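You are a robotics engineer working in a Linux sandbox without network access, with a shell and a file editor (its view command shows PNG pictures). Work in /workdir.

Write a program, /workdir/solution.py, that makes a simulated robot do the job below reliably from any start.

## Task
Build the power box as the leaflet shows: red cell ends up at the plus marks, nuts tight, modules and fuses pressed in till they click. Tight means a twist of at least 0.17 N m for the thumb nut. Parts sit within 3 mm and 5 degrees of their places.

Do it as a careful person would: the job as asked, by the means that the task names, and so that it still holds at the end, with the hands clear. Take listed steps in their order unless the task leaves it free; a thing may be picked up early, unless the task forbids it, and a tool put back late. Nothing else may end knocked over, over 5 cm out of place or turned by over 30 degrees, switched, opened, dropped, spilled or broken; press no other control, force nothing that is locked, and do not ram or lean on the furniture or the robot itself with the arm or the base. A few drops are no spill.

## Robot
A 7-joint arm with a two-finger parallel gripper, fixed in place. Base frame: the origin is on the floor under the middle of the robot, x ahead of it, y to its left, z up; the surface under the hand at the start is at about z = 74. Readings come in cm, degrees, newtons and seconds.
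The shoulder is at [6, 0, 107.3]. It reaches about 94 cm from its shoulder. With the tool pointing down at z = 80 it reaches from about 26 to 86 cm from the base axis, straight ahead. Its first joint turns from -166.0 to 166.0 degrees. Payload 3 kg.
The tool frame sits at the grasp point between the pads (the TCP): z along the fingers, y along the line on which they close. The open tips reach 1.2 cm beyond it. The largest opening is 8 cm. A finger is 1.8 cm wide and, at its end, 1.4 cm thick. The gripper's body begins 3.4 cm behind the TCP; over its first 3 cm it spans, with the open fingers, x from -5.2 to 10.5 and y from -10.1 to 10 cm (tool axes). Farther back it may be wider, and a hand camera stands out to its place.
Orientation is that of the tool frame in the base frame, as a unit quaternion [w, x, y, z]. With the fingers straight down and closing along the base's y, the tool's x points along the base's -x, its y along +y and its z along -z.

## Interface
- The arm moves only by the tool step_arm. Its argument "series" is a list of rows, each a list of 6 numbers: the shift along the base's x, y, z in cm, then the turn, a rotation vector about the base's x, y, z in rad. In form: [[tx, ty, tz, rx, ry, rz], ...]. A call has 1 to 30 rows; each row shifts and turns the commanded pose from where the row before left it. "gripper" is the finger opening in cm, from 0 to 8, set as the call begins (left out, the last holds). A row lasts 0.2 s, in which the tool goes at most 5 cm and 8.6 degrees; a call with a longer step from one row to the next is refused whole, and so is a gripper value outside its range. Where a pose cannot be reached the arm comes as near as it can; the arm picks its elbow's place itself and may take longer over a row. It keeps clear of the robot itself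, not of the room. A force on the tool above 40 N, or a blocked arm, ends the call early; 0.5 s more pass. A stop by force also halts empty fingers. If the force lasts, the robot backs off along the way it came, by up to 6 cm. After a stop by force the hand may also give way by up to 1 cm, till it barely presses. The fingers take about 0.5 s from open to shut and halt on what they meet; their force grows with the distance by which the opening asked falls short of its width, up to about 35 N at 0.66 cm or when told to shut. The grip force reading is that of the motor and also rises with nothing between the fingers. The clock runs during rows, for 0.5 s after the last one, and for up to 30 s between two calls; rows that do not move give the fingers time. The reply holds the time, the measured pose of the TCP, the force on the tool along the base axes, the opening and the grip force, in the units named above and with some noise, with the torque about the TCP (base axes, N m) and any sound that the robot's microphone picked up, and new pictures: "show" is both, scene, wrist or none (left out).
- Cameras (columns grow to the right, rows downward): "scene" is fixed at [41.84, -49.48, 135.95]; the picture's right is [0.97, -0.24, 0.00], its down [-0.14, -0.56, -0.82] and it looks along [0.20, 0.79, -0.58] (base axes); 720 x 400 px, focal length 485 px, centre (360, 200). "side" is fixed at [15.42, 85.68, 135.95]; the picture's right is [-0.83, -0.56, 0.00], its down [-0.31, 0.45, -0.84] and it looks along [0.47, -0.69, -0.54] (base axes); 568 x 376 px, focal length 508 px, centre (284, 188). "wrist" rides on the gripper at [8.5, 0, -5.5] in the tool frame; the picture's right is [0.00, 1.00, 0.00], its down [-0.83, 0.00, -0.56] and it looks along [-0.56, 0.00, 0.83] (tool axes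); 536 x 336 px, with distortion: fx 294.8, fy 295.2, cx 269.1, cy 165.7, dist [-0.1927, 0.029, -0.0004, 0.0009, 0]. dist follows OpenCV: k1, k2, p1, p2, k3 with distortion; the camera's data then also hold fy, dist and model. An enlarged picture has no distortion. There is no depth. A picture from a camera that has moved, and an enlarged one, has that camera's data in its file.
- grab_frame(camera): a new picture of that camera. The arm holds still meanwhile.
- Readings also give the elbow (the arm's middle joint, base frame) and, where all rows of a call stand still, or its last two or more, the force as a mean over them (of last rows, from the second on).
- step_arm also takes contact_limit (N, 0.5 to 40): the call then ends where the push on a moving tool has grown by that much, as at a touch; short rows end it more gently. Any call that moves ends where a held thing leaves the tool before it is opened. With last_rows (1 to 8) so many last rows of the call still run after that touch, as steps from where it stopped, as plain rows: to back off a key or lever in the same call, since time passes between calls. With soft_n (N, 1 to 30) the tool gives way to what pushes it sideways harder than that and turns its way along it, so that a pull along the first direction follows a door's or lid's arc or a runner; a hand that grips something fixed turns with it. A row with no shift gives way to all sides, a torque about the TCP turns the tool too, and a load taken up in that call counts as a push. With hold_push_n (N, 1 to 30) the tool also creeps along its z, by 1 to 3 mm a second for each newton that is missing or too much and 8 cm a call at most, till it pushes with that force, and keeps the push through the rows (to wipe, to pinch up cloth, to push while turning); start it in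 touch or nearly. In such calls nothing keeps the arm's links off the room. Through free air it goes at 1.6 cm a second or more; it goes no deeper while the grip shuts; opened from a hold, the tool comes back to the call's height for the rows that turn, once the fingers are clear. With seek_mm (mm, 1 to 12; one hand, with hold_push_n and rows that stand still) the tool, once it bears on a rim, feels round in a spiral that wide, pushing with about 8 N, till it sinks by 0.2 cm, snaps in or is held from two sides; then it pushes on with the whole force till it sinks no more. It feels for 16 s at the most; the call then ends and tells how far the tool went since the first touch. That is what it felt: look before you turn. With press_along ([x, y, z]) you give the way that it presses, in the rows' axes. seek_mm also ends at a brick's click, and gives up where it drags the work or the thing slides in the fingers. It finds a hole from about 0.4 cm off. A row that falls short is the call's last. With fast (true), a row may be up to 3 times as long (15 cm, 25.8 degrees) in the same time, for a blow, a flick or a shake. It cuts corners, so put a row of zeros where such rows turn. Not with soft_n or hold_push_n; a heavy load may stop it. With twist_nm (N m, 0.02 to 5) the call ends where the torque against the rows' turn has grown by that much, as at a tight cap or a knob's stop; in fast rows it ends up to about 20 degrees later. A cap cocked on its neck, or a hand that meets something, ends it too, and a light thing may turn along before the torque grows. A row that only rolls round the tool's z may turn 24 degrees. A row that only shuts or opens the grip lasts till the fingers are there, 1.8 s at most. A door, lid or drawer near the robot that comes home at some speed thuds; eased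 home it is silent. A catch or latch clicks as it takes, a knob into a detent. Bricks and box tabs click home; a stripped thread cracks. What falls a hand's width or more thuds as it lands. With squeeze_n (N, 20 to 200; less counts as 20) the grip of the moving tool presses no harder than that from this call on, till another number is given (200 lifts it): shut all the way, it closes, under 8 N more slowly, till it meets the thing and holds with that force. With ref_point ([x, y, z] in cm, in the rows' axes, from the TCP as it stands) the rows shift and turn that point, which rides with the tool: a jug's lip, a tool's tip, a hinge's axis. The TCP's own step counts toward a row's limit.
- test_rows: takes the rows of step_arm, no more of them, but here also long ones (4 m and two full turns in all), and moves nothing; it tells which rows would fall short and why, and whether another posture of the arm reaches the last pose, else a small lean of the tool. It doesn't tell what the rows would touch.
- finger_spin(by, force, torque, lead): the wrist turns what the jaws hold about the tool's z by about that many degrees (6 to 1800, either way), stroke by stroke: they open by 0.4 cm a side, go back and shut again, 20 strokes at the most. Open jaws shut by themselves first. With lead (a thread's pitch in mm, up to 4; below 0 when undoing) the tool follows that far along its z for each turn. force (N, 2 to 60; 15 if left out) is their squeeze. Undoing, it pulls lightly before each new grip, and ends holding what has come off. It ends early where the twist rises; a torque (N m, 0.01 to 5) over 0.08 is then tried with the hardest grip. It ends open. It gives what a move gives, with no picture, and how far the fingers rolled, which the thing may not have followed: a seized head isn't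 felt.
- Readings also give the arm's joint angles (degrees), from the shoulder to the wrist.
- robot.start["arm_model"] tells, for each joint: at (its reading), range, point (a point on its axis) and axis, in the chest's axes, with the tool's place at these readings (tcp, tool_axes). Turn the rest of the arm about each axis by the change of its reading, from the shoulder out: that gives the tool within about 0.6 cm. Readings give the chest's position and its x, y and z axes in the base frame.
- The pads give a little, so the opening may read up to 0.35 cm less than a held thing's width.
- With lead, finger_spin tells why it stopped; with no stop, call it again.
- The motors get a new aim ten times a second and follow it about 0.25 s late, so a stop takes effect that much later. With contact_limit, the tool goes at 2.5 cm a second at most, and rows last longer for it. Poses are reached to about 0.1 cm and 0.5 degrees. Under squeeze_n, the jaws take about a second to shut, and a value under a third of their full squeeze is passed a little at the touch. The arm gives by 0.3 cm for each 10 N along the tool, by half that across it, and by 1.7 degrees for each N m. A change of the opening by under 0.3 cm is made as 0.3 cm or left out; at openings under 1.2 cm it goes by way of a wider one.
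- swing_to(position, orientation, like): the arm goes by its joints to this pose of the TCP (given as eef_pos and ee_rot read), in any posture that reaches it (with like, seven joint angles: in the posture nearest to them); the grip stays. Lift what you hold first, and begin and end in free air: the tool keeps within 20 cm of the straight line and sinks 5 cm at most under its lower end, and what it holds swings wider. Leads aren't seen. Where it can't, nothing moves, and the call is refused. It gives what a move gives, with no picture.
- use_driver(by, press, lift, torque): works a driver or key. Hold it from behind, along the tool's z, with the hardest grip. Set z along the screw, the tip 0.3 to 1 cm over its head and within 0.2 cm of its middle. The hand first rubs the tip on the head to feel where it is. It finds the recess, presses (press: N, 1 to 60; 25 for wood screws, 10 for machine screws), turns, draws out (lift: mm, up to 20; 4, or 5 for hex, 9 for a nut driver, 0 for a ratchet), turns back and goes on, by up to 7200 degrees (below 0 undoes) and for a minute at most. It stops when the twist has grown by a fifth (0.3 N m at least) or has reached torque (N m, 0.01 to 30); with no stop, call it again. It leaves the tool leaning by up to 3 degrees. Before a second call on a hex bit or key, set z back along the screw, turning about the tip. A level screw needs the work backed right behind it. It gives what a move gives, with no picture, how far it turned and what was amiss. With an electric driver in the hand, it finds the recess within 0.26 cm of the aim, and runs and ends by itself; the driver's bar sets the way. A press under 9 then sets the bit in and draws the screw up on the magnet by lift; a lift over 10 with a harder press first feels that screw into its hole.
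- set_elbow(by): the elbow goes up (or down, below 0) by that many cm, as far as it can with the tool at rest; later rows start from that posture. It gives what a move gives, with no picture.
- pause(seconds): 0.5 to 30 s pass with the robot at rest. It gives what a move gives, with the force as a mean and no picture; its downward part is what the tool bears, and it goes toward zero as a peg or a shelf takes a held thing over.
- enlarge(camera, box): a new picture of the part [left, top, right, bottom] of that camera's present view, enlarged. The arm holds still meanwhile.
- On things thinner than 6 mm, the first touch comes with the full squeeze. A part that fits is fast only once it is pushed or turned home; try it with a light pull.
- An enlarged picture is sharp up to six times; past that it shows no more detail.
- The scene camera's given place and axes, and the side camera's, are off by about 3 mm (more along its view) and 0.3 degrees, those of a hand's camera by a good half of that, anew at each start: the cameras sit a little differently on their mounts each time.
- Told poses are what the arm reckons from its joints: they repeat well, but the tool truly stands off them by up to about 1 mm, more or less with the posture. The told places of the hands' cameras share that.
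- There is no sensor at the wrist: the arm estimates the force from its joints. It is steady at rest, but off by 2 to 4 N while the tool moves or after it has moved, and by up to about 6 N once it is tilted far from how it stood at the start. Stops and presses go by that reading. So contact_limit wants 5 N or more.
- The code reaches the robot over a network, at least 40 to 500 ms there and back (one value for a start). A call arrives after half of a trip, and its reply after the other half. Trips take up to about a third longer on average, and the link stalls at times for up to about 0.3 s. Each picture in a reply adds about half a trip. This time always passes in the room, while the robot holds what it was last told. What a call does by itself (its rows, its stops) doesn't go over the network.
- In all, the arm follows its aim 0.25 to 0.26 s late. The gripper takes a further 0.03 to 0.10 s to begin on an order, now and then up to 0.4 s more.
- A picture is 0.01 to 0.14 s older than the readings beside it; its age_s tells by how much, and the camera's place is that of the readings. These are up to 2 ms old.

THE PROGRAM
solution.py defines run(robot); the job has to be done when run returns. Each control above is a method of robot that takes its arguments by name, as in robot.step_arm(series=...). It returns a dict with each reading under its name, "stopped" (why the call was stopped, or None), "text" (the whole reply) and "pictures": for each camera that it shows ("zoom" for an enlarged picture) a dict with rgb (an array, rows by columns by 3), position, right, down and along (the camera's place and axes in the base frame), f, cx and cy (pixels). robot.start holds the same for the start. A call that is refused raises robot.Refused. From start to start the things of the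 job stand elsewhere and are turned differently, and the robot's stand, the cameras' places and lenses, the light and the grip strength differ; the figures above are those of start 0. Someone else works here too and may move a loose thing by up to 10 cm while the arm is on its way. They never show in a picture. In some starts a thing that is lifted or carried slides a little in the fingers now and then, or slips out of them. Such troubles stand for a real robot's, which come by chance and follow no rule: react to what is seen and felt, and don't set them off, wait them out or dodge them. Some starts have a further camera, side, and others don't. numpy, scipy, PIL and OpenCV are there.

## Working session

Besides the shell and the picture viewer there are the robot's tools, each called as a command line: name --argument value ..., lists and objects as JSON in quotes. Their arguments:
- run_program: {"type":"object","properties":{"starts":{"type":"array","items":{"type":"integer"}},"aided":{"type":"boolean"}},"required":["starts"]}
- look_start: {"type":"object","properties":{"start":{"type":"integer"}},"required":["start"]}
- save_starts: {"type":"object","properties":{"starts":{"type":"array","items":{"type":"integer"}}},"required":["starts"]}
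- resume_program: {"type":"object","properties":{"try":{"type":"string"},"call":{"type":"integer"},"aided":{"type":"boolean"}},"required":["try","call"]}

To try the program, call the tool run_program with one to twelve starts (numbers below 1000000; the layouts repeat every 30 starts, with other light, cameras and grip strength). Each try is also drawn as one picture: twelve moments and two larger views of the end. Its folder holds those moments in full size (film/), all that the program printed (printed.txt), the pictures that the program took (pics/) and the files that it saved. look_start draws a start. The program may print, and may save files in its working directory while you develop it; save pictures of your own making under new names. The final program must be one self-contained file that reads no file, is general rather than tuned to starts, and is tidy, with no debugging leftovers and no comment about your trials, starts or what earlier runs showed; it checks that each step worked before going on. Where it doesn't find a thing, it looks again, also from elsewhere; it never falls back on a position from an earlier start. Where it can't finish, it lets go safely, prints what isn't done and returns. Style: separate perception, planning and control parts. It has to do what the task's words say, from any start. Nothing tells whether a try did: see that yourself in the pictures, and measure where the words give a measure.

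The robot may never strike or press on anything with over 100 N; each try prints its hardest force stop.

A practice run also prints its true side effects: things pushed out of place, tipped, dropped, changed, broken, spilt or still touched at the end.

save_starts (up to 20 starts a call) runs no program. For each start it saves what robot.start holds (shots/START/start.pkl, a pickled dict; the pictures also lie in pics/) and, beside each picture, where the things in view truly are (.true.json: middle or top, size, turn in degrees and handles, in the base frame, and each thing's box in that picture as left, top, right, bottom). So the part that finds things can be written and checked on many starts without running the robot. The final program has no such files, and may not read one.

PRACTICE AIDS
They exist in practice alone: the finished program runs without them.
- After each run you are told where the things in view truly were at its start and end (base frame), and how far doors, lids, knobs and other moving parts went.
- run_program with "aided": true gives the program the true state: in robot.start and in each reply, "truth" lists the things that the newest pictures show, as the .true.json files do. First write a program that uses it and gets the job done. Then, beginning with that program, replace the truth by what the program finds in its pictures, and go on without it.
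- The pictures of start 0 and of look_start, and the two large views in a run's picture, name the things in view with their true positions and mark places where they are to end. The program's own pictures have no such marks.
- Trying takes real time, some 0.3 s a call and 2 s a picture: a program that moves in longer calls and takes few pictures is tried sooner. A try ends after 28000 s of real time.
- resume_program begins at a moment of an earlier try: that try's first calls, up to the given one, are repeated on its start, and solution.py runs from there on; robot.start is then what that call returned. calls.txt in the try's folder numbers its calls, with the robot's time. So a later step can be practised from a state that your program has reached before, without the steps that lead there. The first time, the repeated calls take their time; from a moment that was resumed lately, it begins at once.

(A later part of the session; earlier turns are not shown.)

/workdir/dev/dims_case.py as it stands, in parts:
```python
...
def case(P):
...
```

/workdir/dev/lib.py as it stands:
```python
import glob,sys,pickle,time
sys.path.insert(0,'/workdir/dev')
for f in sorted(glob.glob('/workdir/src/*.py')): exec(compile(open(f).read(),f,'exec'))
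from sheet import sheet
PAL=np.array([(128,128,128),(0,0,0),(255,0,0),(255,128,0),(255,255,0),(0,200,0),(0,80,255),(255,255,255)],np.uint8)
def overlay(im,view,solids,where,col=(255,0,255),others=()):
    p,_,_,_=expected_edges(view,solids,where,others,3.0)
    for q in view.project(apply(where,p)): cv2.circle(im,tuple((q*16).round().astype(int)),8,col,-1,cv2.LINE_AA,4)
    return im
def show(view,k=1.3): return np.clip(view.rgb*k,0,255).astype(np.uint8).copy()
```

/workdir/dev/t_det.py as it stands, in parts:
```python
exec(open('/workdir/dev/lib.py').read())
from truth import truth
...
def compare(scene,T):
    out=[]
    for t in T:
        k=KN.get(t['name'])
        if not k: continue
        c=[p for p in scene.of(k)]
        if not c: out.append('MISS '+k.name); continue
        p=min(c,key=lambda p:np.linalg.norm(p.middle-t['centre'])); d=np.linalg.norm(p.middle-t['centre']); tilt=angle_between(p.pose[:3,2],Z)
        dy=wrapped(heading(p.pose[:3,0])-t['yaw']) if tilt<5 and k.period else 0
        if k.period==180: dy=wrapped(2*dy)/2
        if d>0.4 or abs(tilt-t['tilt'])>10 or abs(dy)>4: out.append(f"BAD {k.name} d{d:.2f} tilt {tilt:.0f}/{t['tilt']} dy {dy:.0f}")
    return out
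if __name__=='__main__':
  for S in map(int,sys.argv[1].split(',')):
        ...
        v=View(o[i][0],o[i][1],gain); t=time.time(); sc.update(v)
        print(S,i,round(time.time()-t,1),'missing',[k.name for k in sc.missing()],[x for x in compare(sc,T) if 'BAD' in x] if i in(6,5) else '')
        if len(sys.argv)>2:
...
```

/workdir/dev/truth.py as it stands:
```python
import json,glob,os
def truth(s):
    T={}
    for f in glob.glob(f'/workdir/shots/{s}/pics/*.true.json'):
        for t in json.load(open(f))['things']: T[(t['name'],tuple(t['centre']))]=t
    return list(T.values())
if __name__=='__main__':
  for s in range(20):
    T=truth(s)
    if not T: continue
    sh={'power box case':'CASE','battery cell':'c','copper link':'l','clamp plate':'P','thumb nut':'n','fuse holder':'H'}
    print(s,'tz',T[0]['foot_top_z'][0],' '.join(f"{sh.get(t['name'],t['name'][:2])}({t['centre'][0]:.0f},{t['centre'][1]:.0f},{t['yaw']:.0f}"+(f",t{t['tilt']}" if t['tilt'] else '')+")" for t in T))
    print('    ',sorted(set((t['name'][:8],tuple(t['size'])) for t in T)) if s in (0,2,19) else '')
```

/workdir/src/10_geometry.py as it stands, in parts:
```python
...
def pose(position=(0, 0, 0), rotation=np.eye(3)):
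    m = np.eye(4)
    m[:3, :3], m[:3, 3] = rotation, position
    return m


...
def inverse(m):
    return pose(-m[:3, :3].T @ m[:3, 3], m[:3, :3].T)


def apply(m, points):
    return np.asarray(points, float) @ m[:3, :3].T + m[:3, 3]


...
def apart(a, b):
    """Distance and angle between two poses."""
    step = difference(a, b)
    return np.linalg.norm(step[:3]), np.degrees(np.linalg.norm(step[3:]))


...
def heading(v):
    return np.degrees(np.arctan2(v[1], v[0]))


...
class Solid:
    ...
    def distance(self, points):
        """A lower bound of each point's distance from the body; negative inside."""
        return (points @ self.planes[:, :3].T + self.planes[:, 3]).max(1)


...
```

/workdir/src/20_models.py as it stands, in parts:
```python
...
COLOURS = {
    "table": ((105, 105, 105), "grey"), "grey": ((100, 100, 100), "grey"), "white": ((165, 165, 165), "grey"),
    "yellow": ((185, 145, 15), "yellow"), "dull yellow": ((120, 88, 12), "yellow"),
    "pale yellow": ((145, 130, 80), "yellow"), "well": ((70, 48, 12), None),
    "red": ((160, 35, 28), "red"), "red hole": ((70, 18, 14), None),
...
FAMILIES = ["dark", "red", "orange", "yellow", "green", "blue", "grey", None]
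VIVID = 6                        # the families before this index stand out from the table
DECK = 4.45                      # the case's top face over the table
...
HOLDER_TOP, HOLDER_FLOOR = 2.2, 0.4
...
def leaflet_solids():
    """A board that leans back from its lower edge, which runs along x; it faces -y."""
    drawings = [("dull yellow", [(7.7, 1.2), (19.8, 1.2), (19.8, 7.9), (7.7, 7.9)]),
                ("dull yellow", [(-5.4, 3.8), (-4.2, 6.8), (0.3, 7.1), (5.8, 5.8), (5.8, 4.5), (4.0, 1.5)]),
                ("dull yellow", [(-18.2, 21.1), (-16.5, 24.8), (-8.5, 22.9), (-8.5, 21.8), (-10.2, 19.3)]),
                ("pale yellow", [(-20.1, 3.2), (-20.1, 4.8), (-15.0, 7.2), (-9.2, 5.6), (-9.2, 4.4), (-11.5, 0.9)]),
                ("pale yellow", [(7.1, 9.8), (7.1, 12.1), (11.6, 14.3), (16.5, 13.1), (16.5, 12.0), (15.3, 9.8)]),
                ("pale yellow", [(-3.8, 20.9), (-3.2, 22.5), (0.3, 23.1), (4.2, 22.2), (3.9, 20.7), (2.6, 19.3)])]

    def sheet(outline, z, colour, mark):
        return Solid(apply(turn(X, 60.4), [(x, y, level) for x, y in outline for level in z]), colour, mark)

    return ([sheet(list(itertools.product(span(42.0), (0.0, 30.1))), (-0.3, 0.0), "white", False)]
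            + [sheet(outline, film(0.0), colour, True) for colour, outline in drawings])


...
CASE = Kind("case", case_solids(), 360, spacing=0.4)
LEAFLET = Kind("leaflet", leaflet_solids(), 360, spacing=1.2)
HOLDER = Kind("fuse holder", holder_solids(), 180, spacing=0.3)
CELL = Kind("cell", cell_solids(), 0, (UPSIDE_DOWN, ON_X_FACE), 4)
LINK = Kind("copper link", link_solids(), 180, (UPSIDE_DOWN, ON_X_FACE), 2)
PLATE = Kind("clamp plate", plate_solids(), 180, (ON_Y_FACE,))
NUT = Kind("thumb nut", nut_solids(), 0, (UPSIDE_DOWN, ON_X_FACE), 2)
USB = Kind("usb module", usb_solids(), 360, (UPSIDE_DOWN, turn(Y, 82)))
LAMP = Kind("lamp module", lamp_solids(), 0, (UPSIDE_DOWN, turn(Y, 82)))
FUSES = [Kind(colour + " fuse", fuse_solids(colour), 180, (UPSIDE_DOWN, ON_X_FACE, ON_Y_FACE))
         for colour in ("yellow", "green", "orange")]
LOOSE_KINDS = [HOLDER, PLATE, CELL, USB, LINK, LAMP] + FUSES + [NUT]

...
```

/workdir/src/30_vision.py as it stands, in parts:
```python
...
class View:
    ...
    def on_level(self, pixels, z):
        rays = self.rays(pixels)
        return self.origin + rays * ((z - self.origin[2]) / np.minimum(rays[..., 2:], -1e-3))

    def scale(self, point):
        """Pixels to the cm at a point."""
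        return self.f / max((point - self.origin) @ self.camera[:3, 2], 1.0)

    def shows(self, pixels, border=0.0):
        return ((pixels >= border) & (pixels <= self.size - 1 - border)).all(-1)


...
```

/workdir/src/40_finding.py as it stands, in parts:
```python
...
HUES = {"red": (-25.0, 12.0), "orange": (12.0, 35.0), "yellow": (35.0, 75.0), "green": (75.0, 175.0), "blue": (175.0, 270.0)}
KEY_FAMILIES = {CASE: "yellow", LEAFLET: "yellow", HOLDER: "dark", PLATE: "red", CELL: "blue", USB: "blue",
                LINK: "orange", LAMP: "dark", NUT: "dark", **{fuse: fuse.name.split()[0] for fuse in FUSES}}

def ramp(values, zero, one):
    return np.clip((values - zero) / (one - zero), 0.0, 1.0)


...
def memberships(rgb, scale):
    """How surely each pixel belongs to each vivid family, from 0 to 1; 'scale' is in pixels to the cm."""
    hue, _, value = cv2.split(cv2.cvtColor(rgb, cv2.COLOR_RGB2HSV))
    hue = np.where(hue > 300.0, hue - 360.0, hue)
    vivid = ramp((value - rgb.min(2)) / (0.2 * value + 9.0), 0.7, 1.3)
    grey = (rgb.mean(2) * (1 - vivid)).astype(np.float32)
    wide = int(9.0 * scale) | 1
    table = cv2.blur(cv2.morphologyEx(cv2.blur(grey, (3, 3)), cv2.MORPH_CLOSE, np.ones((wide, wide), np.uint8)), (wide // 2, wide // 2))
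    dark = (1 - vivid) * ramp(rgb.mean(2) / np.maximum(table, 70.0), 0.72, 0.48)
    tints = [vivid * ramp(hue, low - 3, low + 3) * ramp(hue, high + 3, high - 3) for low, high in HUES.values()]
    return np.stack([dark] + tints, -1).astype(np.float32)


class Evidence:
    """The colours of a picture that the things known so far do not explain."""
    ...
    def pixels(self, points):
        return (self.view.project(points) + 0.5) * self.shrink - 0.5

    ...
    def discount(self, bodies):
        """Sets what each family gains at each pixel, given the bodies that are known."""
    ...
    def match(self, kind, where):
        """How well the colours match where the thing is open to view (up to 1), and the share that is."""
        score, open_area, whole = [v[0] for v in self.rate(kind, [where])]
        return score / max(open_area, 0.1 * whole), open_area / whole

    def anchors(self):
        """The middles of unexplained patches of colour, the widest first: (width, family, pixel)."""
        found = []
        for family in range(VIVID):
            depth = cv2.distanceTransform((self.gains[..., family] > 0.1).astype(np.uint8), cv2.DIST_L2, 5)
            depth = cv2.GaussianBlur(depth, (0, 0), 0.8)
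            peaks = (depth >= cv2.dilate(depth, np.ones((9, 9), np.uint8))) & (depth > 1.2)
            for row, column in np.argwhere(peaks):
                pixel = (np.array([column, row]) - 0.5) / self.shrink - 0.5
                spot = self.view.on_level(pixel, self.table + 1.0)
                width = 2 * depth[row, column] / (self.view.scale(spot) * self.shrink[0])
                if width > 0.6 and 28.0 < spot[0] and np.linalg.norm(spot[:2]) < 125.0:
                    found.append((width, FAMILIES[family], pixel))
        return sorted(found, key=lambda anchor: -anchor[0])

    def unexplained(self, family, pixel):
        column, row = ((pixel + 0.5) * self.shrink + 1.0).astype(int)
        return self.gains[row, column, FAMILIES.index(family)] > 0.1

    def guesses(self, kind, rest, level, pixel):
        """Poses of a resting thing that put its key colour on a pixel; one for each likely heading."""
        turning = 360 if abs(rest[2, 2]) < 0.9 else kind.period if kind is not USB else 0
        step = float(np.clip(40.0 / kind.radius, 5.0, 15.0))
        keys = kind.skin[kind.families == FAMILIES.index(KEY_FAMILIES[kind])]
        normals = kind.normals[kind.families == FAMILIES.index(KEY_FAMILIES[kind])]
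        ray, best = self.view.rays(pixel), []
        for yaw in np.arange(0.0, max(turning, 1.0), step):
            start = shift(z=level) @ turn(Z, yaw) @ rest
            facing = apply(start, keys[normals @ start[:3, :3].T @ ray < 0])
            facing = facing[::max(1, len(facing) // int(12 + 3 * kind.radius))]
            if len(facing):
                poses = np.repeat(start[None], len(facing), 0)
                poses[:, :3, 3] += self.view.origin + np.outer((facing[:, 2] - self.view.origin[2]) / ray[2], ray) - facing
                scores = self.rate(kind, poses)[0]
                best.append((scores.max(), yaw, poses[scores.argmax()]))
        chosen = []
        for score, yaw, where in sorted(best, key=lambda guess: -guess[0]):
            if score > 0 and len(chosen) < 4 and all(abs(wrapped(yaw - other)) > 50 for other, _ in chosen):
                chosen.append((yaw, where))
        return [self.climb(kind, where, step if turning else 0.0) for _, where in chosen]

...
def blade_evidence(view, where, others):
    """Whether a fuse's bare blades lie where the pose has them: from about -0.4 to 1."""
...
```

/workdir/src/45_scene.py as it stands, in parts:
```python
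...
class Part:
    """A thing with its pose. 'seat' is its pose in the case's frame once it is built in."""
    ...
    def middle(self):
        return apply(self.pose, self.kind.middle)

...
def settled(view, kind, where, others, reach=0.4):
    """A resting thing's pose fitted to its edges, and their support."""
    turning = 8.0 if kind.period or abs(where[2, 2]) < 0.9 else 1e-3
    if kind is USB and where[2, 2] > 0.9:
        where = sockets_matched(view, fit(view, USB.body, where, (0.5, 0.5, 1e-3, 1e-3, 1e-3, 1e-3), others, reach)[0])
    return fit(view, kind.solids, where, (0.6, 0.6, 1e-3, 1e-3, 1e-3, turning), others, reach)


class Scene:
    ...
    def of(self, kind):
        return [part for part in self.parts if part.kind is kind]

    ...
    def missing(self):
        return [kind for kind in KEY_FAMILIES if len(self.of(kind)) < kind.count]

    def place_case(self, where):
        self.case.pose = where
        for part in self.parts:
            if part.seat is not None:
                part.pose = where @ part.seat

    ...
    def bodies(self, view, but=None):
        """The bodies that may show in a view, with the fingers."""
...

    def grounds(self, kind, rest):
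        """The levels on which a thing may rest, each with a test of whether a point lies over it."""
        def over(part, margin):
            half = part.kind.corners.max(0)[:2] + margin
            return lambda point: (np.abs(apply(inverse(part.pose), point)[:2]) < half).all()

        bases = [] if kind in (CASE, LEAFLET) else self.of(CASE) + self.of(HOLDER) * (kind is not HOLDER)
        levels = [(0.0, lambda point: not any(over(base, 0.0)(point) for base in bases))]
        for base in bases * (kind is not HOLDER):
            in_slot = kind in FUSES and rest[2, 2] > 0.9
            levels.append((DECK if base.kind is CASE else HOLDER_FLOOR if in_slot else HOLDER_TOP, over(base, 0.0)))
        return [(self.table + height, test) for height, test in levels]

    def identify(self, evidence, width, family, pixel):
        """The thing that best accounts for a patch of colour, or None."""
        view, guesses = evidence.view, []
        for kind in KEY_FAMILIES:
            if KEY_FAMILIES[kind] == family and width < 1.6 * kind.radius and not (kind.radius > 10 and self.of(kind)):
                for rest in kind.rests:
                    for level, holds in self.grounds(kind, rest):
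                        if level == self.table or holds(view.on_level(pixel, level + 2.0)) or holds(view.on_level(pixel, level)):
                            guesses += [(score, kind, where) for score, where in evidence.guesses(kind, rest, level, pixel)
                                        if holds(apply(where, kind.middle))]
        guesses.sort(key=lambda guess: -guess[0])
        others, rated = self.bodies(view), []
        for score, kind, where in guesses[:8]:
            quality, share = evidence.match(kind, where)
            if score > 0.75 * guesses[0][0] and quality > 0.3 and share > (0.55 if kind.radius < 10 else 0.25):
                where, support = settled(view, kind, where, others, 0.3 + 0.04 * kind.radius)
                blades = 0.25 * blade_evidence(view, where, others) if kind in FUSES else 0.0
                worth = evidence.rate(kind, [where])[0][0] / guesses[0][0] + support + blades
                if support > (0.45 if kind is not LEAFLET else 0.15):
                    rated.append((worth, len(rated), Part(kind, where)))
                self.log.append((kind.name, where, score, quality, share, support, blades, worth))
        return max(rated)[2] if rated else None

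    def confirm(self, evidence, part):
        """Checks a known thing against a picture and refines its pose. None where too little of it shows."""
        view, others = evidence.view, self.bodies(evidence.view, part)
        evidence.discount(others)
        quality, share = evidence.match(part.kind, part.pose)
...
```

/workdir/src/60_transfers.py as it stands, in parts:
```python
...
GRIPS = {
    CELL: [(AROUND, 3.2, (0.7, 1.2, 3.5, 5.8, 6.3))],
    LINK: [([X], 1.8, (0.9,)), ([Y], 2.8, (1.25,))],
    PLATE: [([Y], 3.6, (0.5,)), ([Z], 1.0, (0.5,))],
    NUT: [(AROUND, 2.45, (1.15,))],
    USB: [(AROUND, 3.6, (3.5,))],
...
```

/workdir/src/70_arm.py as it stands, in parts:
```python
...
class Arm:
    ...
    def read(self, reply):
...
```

View /workdir/view/s.png

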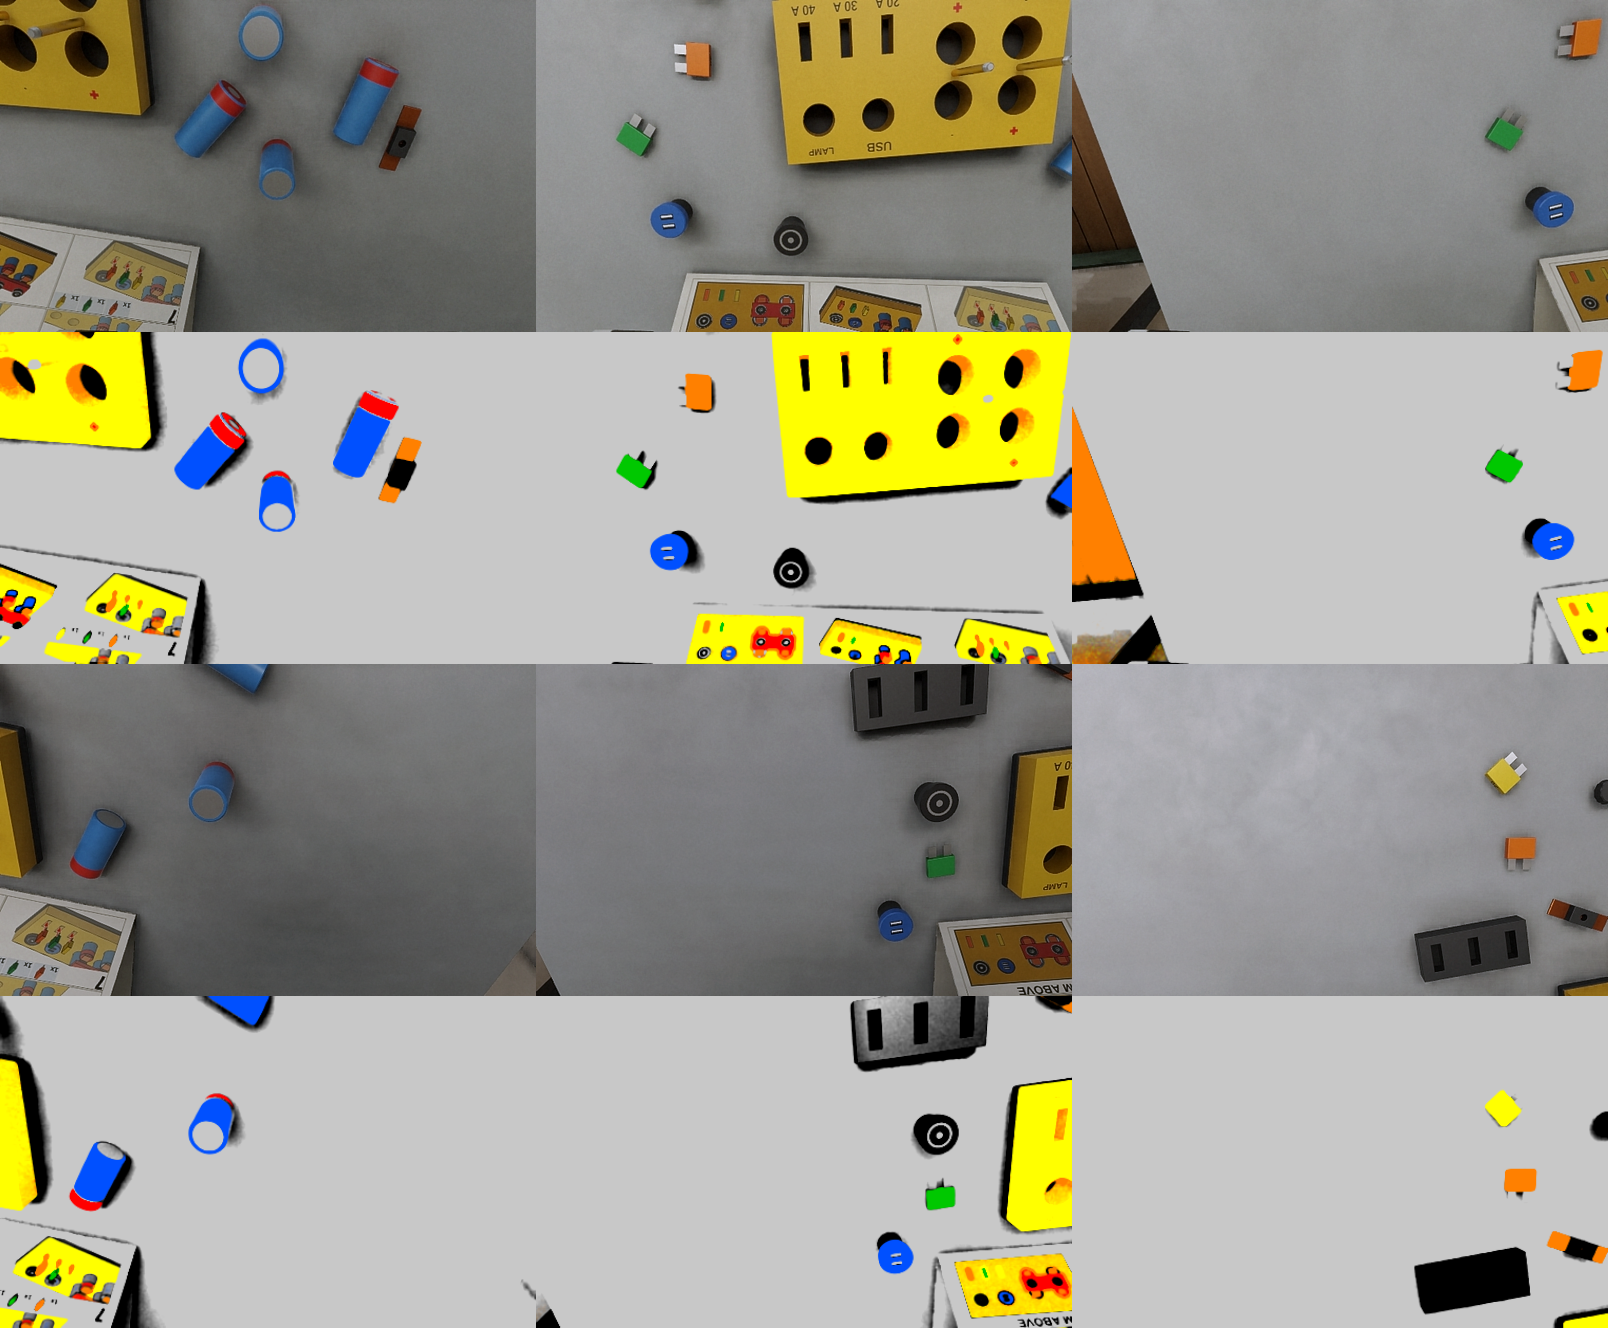

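```bash
cd /workdir && python3 - <<'E'
s=open('src/20_models.py').read()
s=s.replace('''"white": ((165, 165, 165), "grey"),
''','''"white": ((165, 165, 165), "grey"),
    "paper": ((165, 165, 165), None),
''')
s=s.replace('''(-0.3, 0.0), "white", False)''','''(-0.3, 0.0), "paper", False)''')
s=s.replace('''LOOSE_KINDS = [HOLDER, PLATE, CELL, USB, LINK, LAMP] + FUSES + [NUT]''','''LARGE_KINDS = [CASE, LEAFLET]
KINDS = LARGE_KINDS + [HOLDER, PLATE, CELL, USB, LINK, LAMP, NUT] + FUSES''')
open('src/20_models.py','w').write(s)
s=open('src/40_finding.py').read()
a=s.index('KEY_FAMILIES = {'); b=s.index('def ramp')
s=s[:a]+'\n\n'+s[b:]
s=s.replace('0.72, 0.48)','0.77, 0.55)')
s=s.replace('''                if width > 0.6 and 28.0 < spot[0] and np.linalg.norm(spot[:2]) < 125.0:
                    found.append((width, FAMILIES[family], pixel))''','''                if width > (0.25 if FAMILIES[family] == "blue" else 0.7) and spot[0] > 25.0:
                    found.append((width, family, pixel))''')
s=s.replace("return self.gains[row, column, FAMILIES.index(family)] > 0.1","return self.gains[row, column, family] > 0.1")
s=s.replace('''def guesses(self, kind, rest, level, pixel):
        """Poses of a resting thing that put its key colour on a pixel; one for each likely heading."""''','''def guesses(self, kind, rest, level, family, pixel):
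        """Poses of a resting thing that put a family of colours on a pixel; one for each likely heading."""''')
s=s.replace('''        keys = kind.skin[kind.families == FAMILIES.index(KEY_FAMILIES[kind])]
        normals = kind.normals[kind.families == FAMILIES.index(KEY_FAMILIES[kind])]
''','''        keys, normals = kind.skin[kind.families == family], kind.normals[kind.families == family]
''')
s=s.replace('''    def anchors(self):''','''    def clutter(self, kind, where):
        """The share of unexplained colour on a ring round a thing; high on floors, doors and drawings."""
        outline = cv2.convexHull(self.pixels(apply(where, kind.corners)).round().astype(np.int32) + 1)
        outside = np.ones(self.free.shape, np.uint8)
        cv2.fillConvexPoly(outside, outline, 0)
        away = cv2.distanceTransform(outside, cv2.DIST_L2, 3) / (self.view.scale(where[:3, 3]) * self.shrink[0])
        return -2 * self.gains[(away > 0.8) & (away < 2.5), VIVID].mean()

    def anchors(self):''')
open('src/40_finding.py','w').write(s)
s=open('src/45_scene.py').read()
s=s.replace("for kind in KEY_FAMILIES if len","for kind in KINDS if len")
a=s.index('    def grounds('); 
s=s[:a]+'''    def grounds(self, kind, rest):
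        """The levels on which a thing may rest, each with the thing under it, or None for the table."""
        bases = self.of(CASE) + self.of(HOLDER) if kind in GRIPS else []
        in_slot = kind in FUSES and rest[2, 2] > 0.9
        heights = [DECK if base.kind is CASE else HOLDER_FLOOR if in_slot else HOLDER_TOP for base in bases]
        return [(self.table + height, base) for height, base in zip([0.0] + heights, [None] + bases)]

    def base_under(self, point):
        for base in self.of(CASE) + self.of(HOLDER):
            if (np.abs(apply(inverse(base.pose), point)[:2]) < base.kind.corners.max(0)[:2]).all():
                return base
        return None

    def suspects(self, view, width, family, pixel):
        """The kinds that a patch of colour may belong to."""
        spot = view.on_level(pixel, self.table + 1.0)
        large = [kind for kind in LARGE_KINDS if not self.of(kind) and FAMILIES[family] == "yellow"]
        small = [kind for kind in KINDS if kind not in LARGE_KINDS and family in kind.families and width < 1.6 * kind.radius]
        return large + (small if view.scale(spot) > 6.0 and np.linalg.norm(spot[:2]) < 100.0 else [])

    def identify(self, evidence, width, family, pixel):
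        """The thing that best accounts for a patch of colour, or None."""
        view, guesses = evidence.view, []
        for kind in self.suspects(view, width, family, pixel):
            for rest in kind.rests:
                for level, base in self.grounds(kind, rest):
                    if base is None or base in [self.base_under(view.on_level(pixel, level + up)) for up in (0.0, 2.0)]:
                        usual = level < self.table + 1.0 and (kind is CELL or rest is kind.rests[0] or kind in FUSES and rest is kind.rests[2])
                        guesses += [(score, kind, where, usual) for score, where in evidence.guesses(kind, rest, level, family, pixel)
                                    if self.base_under(apply(where, kind.middle)) is base]
        guesses.sort(key=lambda guess: -guess[0] * (1.15 if guess[3] else 1.0))
        others, rated = self.bodies(view), []
        for score, kind, where, usual in guesses[:6]:
            quality, share = evidence.match(kind, where)
            if (score > 0.75 * guesses[0][0] and quality > 0.25 and share > (0.25 if kind in LARGE_KINDS else 0.55)
                    and evidence.clutter(kind, where) < 0.4):
                where, support = settled(view, kind, where, others, 0.3 + 0.04 * kind.radius)
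                blades = 0.25 * blade_evidence(view, where, others) if kind in FUSES else 0.0
                worth = score / guesses[0][0] + support + blades + 0.15 * usual
                if support > (0.3 if kind is LEAFLET else 0.55):
                    rated.append((worth, len(rated), Part(kind, where)))
                self.log.append((kind.name, where, score, quality, share, support, blades, worth, evidence.clutter(kind, where)))
        return max(rated)[2] if rated else None

    def confirm(self, evidence, part):
        """Checks a known thing against a picture and refines its pose. None where too little of it shows."""
        view, others = evidence.view, self.bodies(evidence.view, part)
        evidence.discount(others)
        quality, share = evidence.match(part.kind, part.pose)
        sharpness = view.scale(part.middle) * share
        if share < (0.25 if part.kind in LARGE_KINDS else 0.7) or sharpness < 6.0 and part.kind not in LARGE_KINDS:
            return None
        finer = sharpness > min(0.8 * part.sharpness, 12.0)
        if quality > 0.5 and not finer:
            return True
        where, support = settled(view, part.kind, part.pose, others)
        quality = evidence.match(part.kind, where)[0]
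        self.log.append(('confirm ' + part.kind.name, where, 0, quality, share, support, 0, 0))
        if support > (0.3 if part.kind is LEAFLET else 0.6) and quality > 0.2:
            if finer or apart(where, part.pose)[0] > 0.3:
                part.pose, part.sharpness = where, sharpness
            return True
        return False if finer or quality < 0.0 else None

    def update(self, view, doubted=None):
        """Takes in a picture: drops what is no longer in its place and adds what is new."""
        evidence = Evidence(view, self.table)
        self.log = []
        for part in [p for p in self.parts if p.seat is None]:
            if part is doubted or self.confirm(evidence, part) is False:
                self.parts.remove(part)
            self.place_case(self.case.pose)
        evidence.discount(self.bodies(view))
        for width, family, pixel in evidence.anchors()[:80]:
            part = self.identify(evidence, width, family, pixel) if evidence.unexplained(family, pixel) else None
            if part:
                if part.kind is CASE:
                    self.place_case(part.pose)
                    part = self.case
                part.sharpness = view.scale(part.middle) * evidence.match(part.kind, part.pose)[1]
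                self.parts.append(part)
                evidence.discount(self.bodies(view))
'''
open('src/45_scene.py','w').write(s)
s=open('dev/t_det.py').read()
s=s.replace("    return out\n","    out+=['EXTRA '+k.name+str([p.middle.round().tolist() for p in scene.of(k)]) for k in KINDS if len(scene.of(k))>k.count]\n    return out\n").replace("if 'BAD' in x] if i in(6,5)","if 'MISS' not in x] if i in(5,)")
open('dev/t_det.py','w').write(s)
E
python3 dev/t_det.py 0 v | cut -c1-150 | head -120
```

```text
0 6 0.9 missing ['fuse holder', 'clamp plate', 'cell', 'usb module', 'copper link', 'lamp module', 'thumb nut', 'yellow fuse', 'green fuse', 'orange f
      case [65.5 19.3 74. ] 1 [2.8427e+02 9.4000e-01 1.0000e+00 1.0000e+00 0.0000e+00 2.1500e+00
 3.0000e-02]
      case [65.5 19.3 74. ] 1 [2.7133e+02 9.0000e-01 1.0000e+00 5.6000e-01 0.0000e+00 1.6600e+00
 3.0000e-02]
      leaflet [87.3 17.7 74.1] 1 [9.36e+01 4.70e-01 8.80e-01 7.40e-01 0.00e+00 1.89e+00 1.00e-02]
0 0 1.7 missing ['fuse holder', 'clamp plate', 'cell', 'usb module', 'copper link', 'lamp module', 'thumb nut', 'yellow fuse', 'green fuse', 'orange f
      confirm case [65.4 19.  74. ] 1 [0.   1.   0.42 0.86 0.   0.  ]
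      copper link [50.  33.6 74.9] 0 [3.73 0.88 1.   0.2  0.   1.2  0.  ]
      copper link [51.4 33.8 74.9] 0 [3.67 0.86 1.   0.12 0.   1.11 0.02]
      copper link [50.3 33.6 74.9] 0 [3.66 0.86 1.   0.11 0.   1.09 0.02]
      copper link [50.5 33.5 74.9] 0 [3.61 0.79 1.   0.11 0.   1.07 0.02]
      lamp module [50.1 34.8 78. ] -1 [3.36 0.27 1.   0.33 0.   1.23 0.  ]
      copper link [50.9 23.3 74.9] 0 [4.24 0.93 1.   0.1  0.   1.1  0.01]
      copper link [52.  22.7 74.9] 0 [4.19 0.86 1.   0.1  0.   1.09 0.  ]
      copper link [52.  22.7 74.9] 0 [4.19 0.86 1.   0.1  0.   1.09 0.  ]
      copper link [50.8 22.2 74.9] 0 [3.42 0.48 1.   0.11 0.   0.92 0.02]
      copper link [50.5 42.1 74. ] 1 [10.38  0.92  1.    0.88  0.    2.03 -0.  ]
      copper link [50.5 42.1 74. ] 1 [ 9.73  0.86  1.    0.88  0.    1.97 -0.  ]
      cell [62. 41. 81.] -1 [7.   0.62 1.   1.   0.   2.15 0.1 ]
      copper link [62.7 41.8 74.9] 0 [1.7  0.67 0.55 0.2  0.   1.2  0.08]
      copper link [62.6 43.1 74.9] 0 [1.69 0.62 0.61 0.07 0.   1.07 0.03]
      thumb nut [61.4 43.3 75.2] 0 [1.49 0.48 0.6  0.17 0.   1.05 0.01]
0 1 0.8 missing ['fuse holder', 'clamp plate', 'usb module', 'lamp module', 'thumb nut', 'yellow fuse', 'green fuse', 'orange fuse'] 
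      confirm case [65.3 19.2 74. ] 1 [0.   1.   0.26 0.86 0.   0.  ]
      confirm leaflet [87.2 17.4 74.1] 1 [0.   0.23 0.3  0.5  0.   0.  ]
      confirm cell [62.  41.2 81. ] -1 [0.   0.49 1.   0.96 0.   0.  ]
      cell [73.6 36.  75.6] 0 [18.49  0.8   1.    0.98  0.    2.13  0.04]
      cell [69.5 51.  75.6] 0 [19.15  0.81  1.    0.87  0.    2.02  0.06]
      cell [69.5 51.  75.6] 0 [18.88  0.79  1.    0.87  0.    2.    0.06]
      cell [73.1 44.8 81. ] -1 [7.75 0.62 1.   1.   0.   2.15 0.01]
      copper link [69.  56.5 74. ] 1 [11.13  0.95  1.    1.    0.    2.15  0.03]
      copper link [71.2 38.4 74.9] 0 [3.11 0.76 0.7  0.58 0.   1.42 0.03]
0 2 4.1 missing ['fuse holder', 'clamp plate', 'thumb nut', 'yellow fuse'] 
      confirm case [65.7 19.2 74. ] 1 [0.   0.94 0.87 1.   0.   0.  ]
      confirm leaflet [87.3 17.4 74.1] 1 [0.   0.07 0.62 0.52 0.   0.  ]
      leaflet [87.5 17.7 74.1] 1 [5.852e+01 4.100e-01 6.300e-01 5.800e-01 0.000e+00 1.730e+00 3.000e-02]
      orange fuse [65.2  1.2 74.4] 0 [6.49 0.95 1.   0.91 0.09 2.15 0.  ]
      orange fuse [65.1 -3.5 74.4] 0 [ 6.41  1.    1.    0.95  0.25  2.34 -0.  ]
      orange fuse [65.2 -1.5 77.4] -1 [5.21 0.95 1.   0.29 0.   1.09 0.03]
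      orange fuse [65.2 -0.6 77.4] -1 [5.13 0.95 1.   0.41 0.   1.2  0.01]
      orange fuse [65.2 -0.6 77.4] -1 [5.12 0.95 1.   0.5  0.   1.29 0.01]
      green fuse [71.  -6.8 74.4] 0 [ 6.25  0.89  1.    0.71  0.23  2.09 -0.  ]
      green fuse [71.  -6.7 74.4] 0 [ 6.16  0.87  1.    0.71  0.23  2.08 -0.  ]
      green fuse [75.  -9.3 74.4] 0 [5.82 0.88 1.   0.81 0.   1.89 0.01]
      usb module [80.5 -3.9 74. ] 1 [7.07 0.51 1.   0.91 0.   2.06 0.05]
      lamp module [81.8  8.5 74. ] 1 [9.83 0.89 1.   1.   0.   2.15 0.01]
      lamp module [82.3  8.6 78. ] -1 [9.59 0.72 1.   0.58 0.   1.56 0.01]
      lamp module [80.2  7.6 75.4] 0 [8.81 0.63 1.   0.35 0.   1.24 0.  ]
      lamp module [83.8 10.7 75.4] 0 [8.7  0.62 0.98 0.45 0.   1.33 0.  ]
      copper link [72.7 19.5 74.9] 0 [3.17 0.87 0.62 0.42 0.   1.42 0.08]
      copper link [72.9 18.2 74.9] 0 [3.53 0.98 0.61 0.25 0.   1.25 0.07]
      copper link [73.  18.1 74.9] 0 [3.56 0.97 0.63 0.42 0.   1.42 0.07]
      copper link [73.4 14.3 74.9] 0 [3.14 0.91 0.61 0.33 0.   1.33 0.06]
      copper link [73.3 15.  74.9] 0 [3.31 0.93 0.63 0.25 0.   1.25 0.07]
      copper link [73.2 16.7 74.9] 0 [3.73 1.   0.65 0.5  0.   1.5  0.07]
      copper link [73.2 16.9 74.9] 0 [3.72 1.   0.65 0.42 0.   1.42 0.07]
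      copper link [72.6 20.2 74.9] 0 [3.17 0.85 0.63 0.58 0.   1.58 0.08]
      copper link [73.4 15.4 74.9] 0 [3.42 0.92 0.65 0.33 0.   1.33 0.03]
      copper link [71.8 24.9 74.9] 0 [2.72 0.84 0.57 0.5  0.   1.5  0.04]
      copper link [73.2 24.3 74.9] 0 [2.11 0.7  0.57 0.11 0.   0.89 0.04]
      copper link [73.3 15.1 74.9] 0 [3.42 0.93 0.65 0.33 0.   1.33 0.03]
      copper link [71.9 24.7 74.9] 0 [2.75 0.85 0.57 0.58 0.   1.43 0.03]
      copper link [71.2 29.5 74.9] 0 [3.28 0.82 0.65 0.58 0.   1.58 0.04]
      copper link [71.3 29.2 74.9] 0 [3.   0.92 0.57 0.67 0.   1.58 0.03]
0 3 0.9 missing ['thumb nut'] 
      confirm orange fuse [65.  -3.8 74.4] 0 [0. 1. 1. 1. 0. 0.]
      fuse holder [55.8 -5.1 74. ] 1 [53.17  0.84  1.    0.88  0.    2.03  0.  ]
      fuse holder [55.8 -5.1 74. ] 1 [43.29  0.68  1.    0.88  0.    1.84  0.  ]
      clamp plate [50.2 11.6 74. ] 1 [34.06  1.    1.    1.    0.    2.15 -0.  ]
      clamp plate [50.2 11.6 74. ] 1 [34.05  1.    1.    1.    0.    2.15 -0.  ]
      copper link [50.6 34.3 74.9] 0 [3.93 0.85 1.   0.1  0.   1.1  0.01]
      copper link [51.6 34.2 74.9] 0 [3.86 0.84 1.   0.13 0.   1.11 0.  ]
      copper link [51.1 34.5 74.9] 0 [3.53 0.51 1.   0.14 0.   1.04 0.  ]
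      copper link [51.9 23.1 74.9] 0 [3.71 0.86 1.   0.15 0.   1.15 0.01]
      copper link [51.  23.3 74.9] 0 [3.65 0.78 1.   0.14 0.   1.12 0.  ]
      copper link [52.5 23.6 74.9] 0 [3.37 0.55 1.   0.14 0.   1.05 0.01]
      copper link [51.2 23.7 74.9] 0 [3.01 0.48 1.   0.09 0.   0.91 0.  ]
      yellow fuse [55.7 -5.  79.6] -1 [5.58 0.95 1.   0.58 0.   1.58 0.  ]
      yellow fuse [55.7 -5.  79.6] -1 [5.58 0.95 1.   0.62 0.   1.62 0.  ]
      yellow fuse [56.6 -2.6 76.7] 0 [5.21 1.   0.74 0.29 0.   1.22 0.  ]
      yellow fuse [55.3 -8.  76.7] 0 [5.18 1.   0.79 0.16 0.   1.09 0.  ]
      yellow fuse [55.6 -2.9 76.6] 0 [5.09 1.   0.72 0.26 0.   1.17 0.  ]
      yellow fuse [55.8 -5.2 74.4] 1 [4.31 0.94 1.   0.83 0.   1.76 0.  ]
0 4 0.6 missing ['thumb nut'] 
      confirm orange fuse [65.4 -3.8 74.4] 0 [0.   0.91 1.   0.95 0.   0.  ]
      confirm fuse holder [56.2 -5.2 74. ] 1 [0.   0.98 0.88 0.85 0.   0.  ]
      confirm yellow fuse [56.2 -5.2 74.4] 1 [0.   0.97 0.96 1.   0.   0.  ]
      copper link [ 38.  -50.4  74. ] 1 [6.32 0.63 0.88 0.36 0.   1.41 0.28]
      copper link [ 38.  -50.4  74. ] 1 [6.18 0.62 0.88 0.36 0.   1.51 0.28]
      copper link [ 37.1 -50.4  74. ] 1 [6.16 0.64 0.85 0.32 0.   1.47 0.25]
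      copper link [ 37.5 -50.5  74.9] 0 [5.1  0.59 0.92 0.26 0.   1.08 0.28]
      copper link [ 37.1 -50.4  74. ] 1 [6.29 0.72 0.77 0.32 0.   1.47 0.25]
      copper link [ 37.9 -50.5  74.9] 0 [5.39 0.58 1.   0.31 0.   1.17 0.29]
0 5 0.6 missing ['thumb nut'] ['EXTRA copper link[[51.0, 42.0, 75.0], [69.0, 57.0, 75.0], [72.0, 39.0, 75.0], [73.0, 20.0, 75.0], [73.0, 25.0, 75.0], 
      confirm orange fuse [65.4 -3.6 74.5] 0 [0.   0.93 1.   1.   0.   0.  ]
      confirm green fuse [71.3 -6.9 74.5] 0 [0.   0.92 1.   1.   0.   0.  ]
      confirm usb module [80.9 -4.1 74. ] 1 [0.   0.63 1.   0.94 0.   0.  ]
      lamp module [ 82.3 -50.4  75.4] 0 [5.96 0.41 1.   0.21 0.   1.02 0.4 ]
```

```bash
cd /workdir && python3 - <<'E'
s=open('src/45_scene.py').read()
s=s.replace("width < 1.6 * kind.radius]","width < 2.5 * kind.radius]")
s=s.replace('''            if (score > 0.75 * guesses[0][0] and quality > 0.25 and share > (0.25 if kind in LARGE_KINDS else 0.55)
                    and evidence.clutter(kind, where) < 0.4):''','''            if (score > 0.75 * guesses[0][0] and quality > 0.25 and share > (0.25 if kind in LARGE_KINDS else 0.55 if usual else 0.8)
                    and evidence.clutter(kind, where) < 0.4 and self.has_room_for(kind, where)):''')
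s=s.replace("if support > (0.3 if kind is LEAFLET else 0.55):","if support > (0.3 if kind is LEAFLET else 0.55 if usual else 0.65):")
s=s.replace("and quality > 0.2:","and quality > 0.0:")
s=s.replace('''    def suspects(''','''    def has_room_for(self, kind, where):
        """Whether a thing could lie there without being inside a known one."""
        points, base = apply(where, kind.points[::4]), self.base_under(apply(where, kind.middle))
        return all(solid.distance(apply(inverse(part.pose), points)).min() > -0.45 for part in self.parts
                   if part is not base and np.linalg.norm(part.middle - points[0]) < part.kind.radius + 2 * kind.radius
                   for solid in part.kind.body)

    def suspects(''')
open('src/45_scene.py','w').write(s)
E
sed -i 's/^exec(open/import numpy; numpy.set_printoptions(suppress=True,linewidth=200)\nexec(open/' dev/t_det.py
python3 dev/t_det.py 0,3,6,8,12,13,18 | grep -E "^[0-9]+ (5|6)|Error|line" | cut -c1-400 | sed "s/'fuse holder', 'clamp plate', 'cell', 'usb module', 'copper link', 'lamp module', 'thumb nut', 'yellow fuse', 'green fuse', 'orange fuse'/SMALL/"
```

```text
0 6 0.8 missing [SMALL] 
0 5 0.7 missing [] []
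3 6 0.7 missing [SMALL] 
3 5 1.4 missing [] []
6 6 1.0 missing [SMALL] 
6 5 0.2 missing [] []
8 6 2.8 missing [SMALL] 
8 5 0.2 missing ['cell'] ['BAD cell d17.39 tilt 90/180 dy 0']
12 6 4.4 missing [SMALL] 
12 5 0.6 missing [] ['BAD case d0.41 tilt 0/0 dy 0', 'BAD cell d0.46 tilt 90/90 dy 0', 'BAD copper link d0.43 tilt 0/0 dy 0', 'BAD green fuse d0.45 tilt 90/90 dy 0', 'BAD orange fuse d0.41 tilt 90/90 dy 0']
13 6 1.0 missing [SMALL] 
13 5 2.3 missing [] ['BAD green fuse d0.47 tilt 90/90 dy 0']
18 6 4.2 missing [SMALL] 
18 5 0.7 missing [] []
```

```bash
cd /workdir && python3 dev/t_det.py 8 v | cut -c1-150 | grep -v confirm | head -70
```

```text
8 6 2.9 missing ['fuse holder', 'clamp plate', 'cell', 'usb module', 'copper link', 'lamp module', 'thumb nut', 'yellow fuse', 'green fuse', 'orange f
      case [76.3  8.5 74. ] 1 [285.47   0.93   1.     0.99   0.     2.14   0.06]
      case [76.3  8.5 74. ] 1 [268.02   0.87   1.     0.49   0.     1.58   0.06]
      leaflet [88.  10.3 74.1] 1 [57.54  0.27  0.95  0.68  0.    1.83  0.13]
8 0 1.1 missing ['fuse holder', 'clamp plate', 'cell', 'usb module', 'copper link', 'lamp module', 'thumb nut', 'yellow fuse', 'green fuse', 'orange f
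      cell [60.6 41.  75.6] 0 [19.76  0.85  1.    0.97  0.    2.12  0.01]
      cell [60.7 41.  75.6] 0 [19.5   0.84  1.    0.97  0.    2.11  0.01]
      thumb nut [44.2 25.5 74. ] 1 [5.82 0.99 1.   1.   0.   2.15 0.01]
      thumb nut [44.1 25.2 75.7] -1 [5.83 1.   1.   0.91 0.   1.91 0.01]
      thumb nut [44.2 24.7 75.2] 0 [5.53 1.   1.   0.55 0.   1.5  0.01]
      thumb nut [44.4 24.8 75.2] 0 [5.45 0.99 1.   0.57 0.   1.51 0.  ]
      thumb nut [44.8 26.4 75.2] 0 [5.43 0.99 1.   0.68 0.   1.62 0.01]
      thumb nut [44.1 26.5 75.2] 0 [5.42 0.98 1.   0.83 0.   1.77 0.01]
      copper link [53.3 21.1 74. ] 1 [10.63  0.91  1.    0.93  0.    2.08  0.  ]
      thumb nut [66.5 19.9 74. ] 1 [3.08 0.79 0.64 0.08 0.   1.05 0.06]
8 1 1.8 missing ['fuse holder', 'clamp plate', 'cell', 'usb module', 'copper link', 'lamp module', 'thumb nut', 'yellow fuse', 'green fuse', 'orange f
      cell [76.1 28.8 75.6] 0 [16.03  0.8   1.    1.    0.    2.15  0.04]
      cell [76.1 28.8 75.6] 0 [15.99  0.8   1.    1.    0.    2.15  0.04]
      cell [76.1 28.8 75.6] 0 [14.7   0.74  1.    1.    0.    2.07  0.04]
      cell [70.4 38.5 81. ] -1 [7.55 0.69 1.   1.   0.   2.15 0.01]
      copper link [80.6 30.  74.9] 0 [4.04 0.94 0.94 0.07 0.   0.92 0.03]
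      copper link [78.3 29.4 74.9] 0 [3.77 0.75 0.99 0.25 0.   1.04 0.04]
      copper link [80.4 30.  74.9] 0 [4.22 0.97 0.95 0.07 0.   0.95 0.03]
      copper link [80.  30.2 74.9] 0 [4.11 0.92 0.98 0.06 0.   0.93 0.03]
8 2 7.1 missing ['clamp plate', 'cell', 'thumb nut', 'yellow fuse', 'orange fuse'] 
      lamp module [ 72.6 -11.9  74. ] 1 [11.54  0.92  1.    1.    0.    2.15  0.07]
      lamp module [ 73.4 -10.2  75.4] 0 [12.15  0.81  1.    0.38  0.    1.43  0.02]
      lamp module [ 72.9 -12.2  78. ] -1 [11.48  0.79  1.    0.57  0.    1.56  0.04]
      lamp module [ 72.7 -10.   75.4] 0 [11.24  0.75  1.    0.38  0.    1.36  0.03]
      lamp module [ 72.5 -14.3  75.4] 0 [10.39  0.73  1.    0.31  0.    1.21  0.02]
      lamp module [ 75.  -11.8  75.4] 0 [8.86 0.66 1.   0.18 0.   0.95 0.04]
      usb module [ 85.2 -16.2  74. ] 1 [9.07 0.62 0.97 0.93 0.   2.08 0.11]
      copper link [61.9 -0.7 74. ] 1 [10.46  0.91  1.    0.74  0.    1.89 -0.  ]
      copper link [61.9 -0.7 74. ] 1 [10.21  0.91  0.97  0.74  0.    1.86 -0.  ]
      copper link [61.9 -0.7 74. ] 1 [ 9.39  0.84  0.97  0.74  0.    1.79 -0.  ]
      green fuse [ 77.9 -10.6  74.4] 0 [5.72 0.83 1.   1.   0.18 2.33 0.02]
      green fuse [ 82.6 -10.6  74.4] 0 [5.17 0.8  1.   1.   0.03 2.09 0.01]
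      usb module [69.6 17.3 75.4] 0 [4.63 0.41 0.85 0.16 0.   1.16 0.05]
      usb module [69.6 17.5 75.4] 0 [4.51 0.4  0.84 0.23 0.   1.2  0.06]
      lamp module [64.8 -8.1 74. ] 1 [5.51 0.46 1.   0.13 0.   1.08 0.17]
      lamp module [66.3 -8.3 75.4] 0 [6.12 0.46 1.   0.47 0.   1.35 0.09]
      lamp module [66.5 -8.2 75.4] 0 [5.88 0.46 1.   0.35 0.   1.2  0.09]
      lamp module [62.4 -8.2 75.4] 0 [5.75 0.41 1.   0.43 0.   1.26 0.08]
      lamp module [66.4 -8.3 75.4] 0 [5.97 0.45 1.   0.47 0.   1.24 0.09]
      lamp module [66.5 -8.2 75.4] 0 [5.94 0.46 1.   0.36 0.   1.13 0.1 ]
      lamp module [64.8 -8.1 74. ] 1 [5.49 0.46 1.   0.2  0.   1.13 0.17]
      lamp module [66.4 -8.3 75.4] 0 [6.28 0.48 1.   0.44 0.   1.33 0.09]
      lamp module [62.4 -8.4 75.4] 0 [5.91 0.42 1.   0.47 0.   1.31 0.09]
      lamp module [65.2 -7.1 75.4] 0 [5.36 0.36 1.   0.36 0.   1.12 0.22]
      usb module [69.6 17.2 75.4] 0 [4.65 0.41 0.85 0.23 0.   1.23 0.05]
      lamp module [66.4 -8.3 75.4] 0 [6.29 0.48 1.   0.45 0.   1.45 0.09]
      lamp module [62.4 -8.2 75.4] 0 [5.78 0.42 1.   0.46 0.   1.38 0.08]
      lamp module [65.4 -6.6 75.4] 0 [5.22 0.35 1.   0.33 0.   1.16 0.18]
      lamp module [66.4 -8.3 75.4] 0 [6.4  0.5  1.   0.44 0.   1.44 0.09]
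      lamp module [62.4 -8.2 75.4] 0 [5.53 0.41 1.   0.45 0.   1.32 0.09]
      lamp module [65.4 -6.5 75.4] 0 [5.06 0.34 1.   0.33 0.   1.12 0.17]
      lamp module [66.4 -8.3 75.4] 0 [5.89 0.45 1.   0.48 0.   1.48 0.09]
      lamp module [62.3 -8.2 75.4] 0 [5.66 0.4  1.   0.38 0.   1.35 0.08]
      lamp module [63.2 -8.9 78. ] -1 [4.51 0.32 1.   0.15 0.   0.92 0.32]
      lamp module [64.8 -8.6 74. ] 1 [5.78 0.49 1.   0.18 0.   1.33 0.22]
      lamp module [66.4 -8.3 75.4] 0 [6.39 0.5  1.   0.47 0.   1.58 0.09]
      lamp module [63.3 -8.8 78. ] -1 [4.46 0.32 1.   0.12 0.   0.89 0.3 ]
      lamp module [64.8 -8.1 74. ] 1 [5.57 0.47 1.   0.16 0.   1.12 0.17]
      lamp module [66.3 -8.3 75.4] 0 [6.07 0.46 1.   0.49 0.   1.38 0.09]
      lamp module [62.3 -8.2 75.4] 0 [5.63 0.4  1.   0.4  0.   1.23 0.08]
      lamp module [64.9 -9.  78. ] -1 [5.23 0.37 1.   0.22 0.   0.99 0.2 ]
      lamp module [64.7 -8.1 74. ] 1 [5.54 0.47 1.   0.13 0.   1.28 0.17]
      lamp module [66.3 -8.3 75.4] 0 [6.07 0.46 1.   0.47 0.   1.57 0.09]
      lamp module [62.4 -8.2 75.4] 0 [5.74 0.41 1.   0.43 0.   1.47 0.09]
      lamp module [65.2 -7.1 75.4] 0 [5.42 0.37 1.   0.39 0.   1.37 0.22]
```

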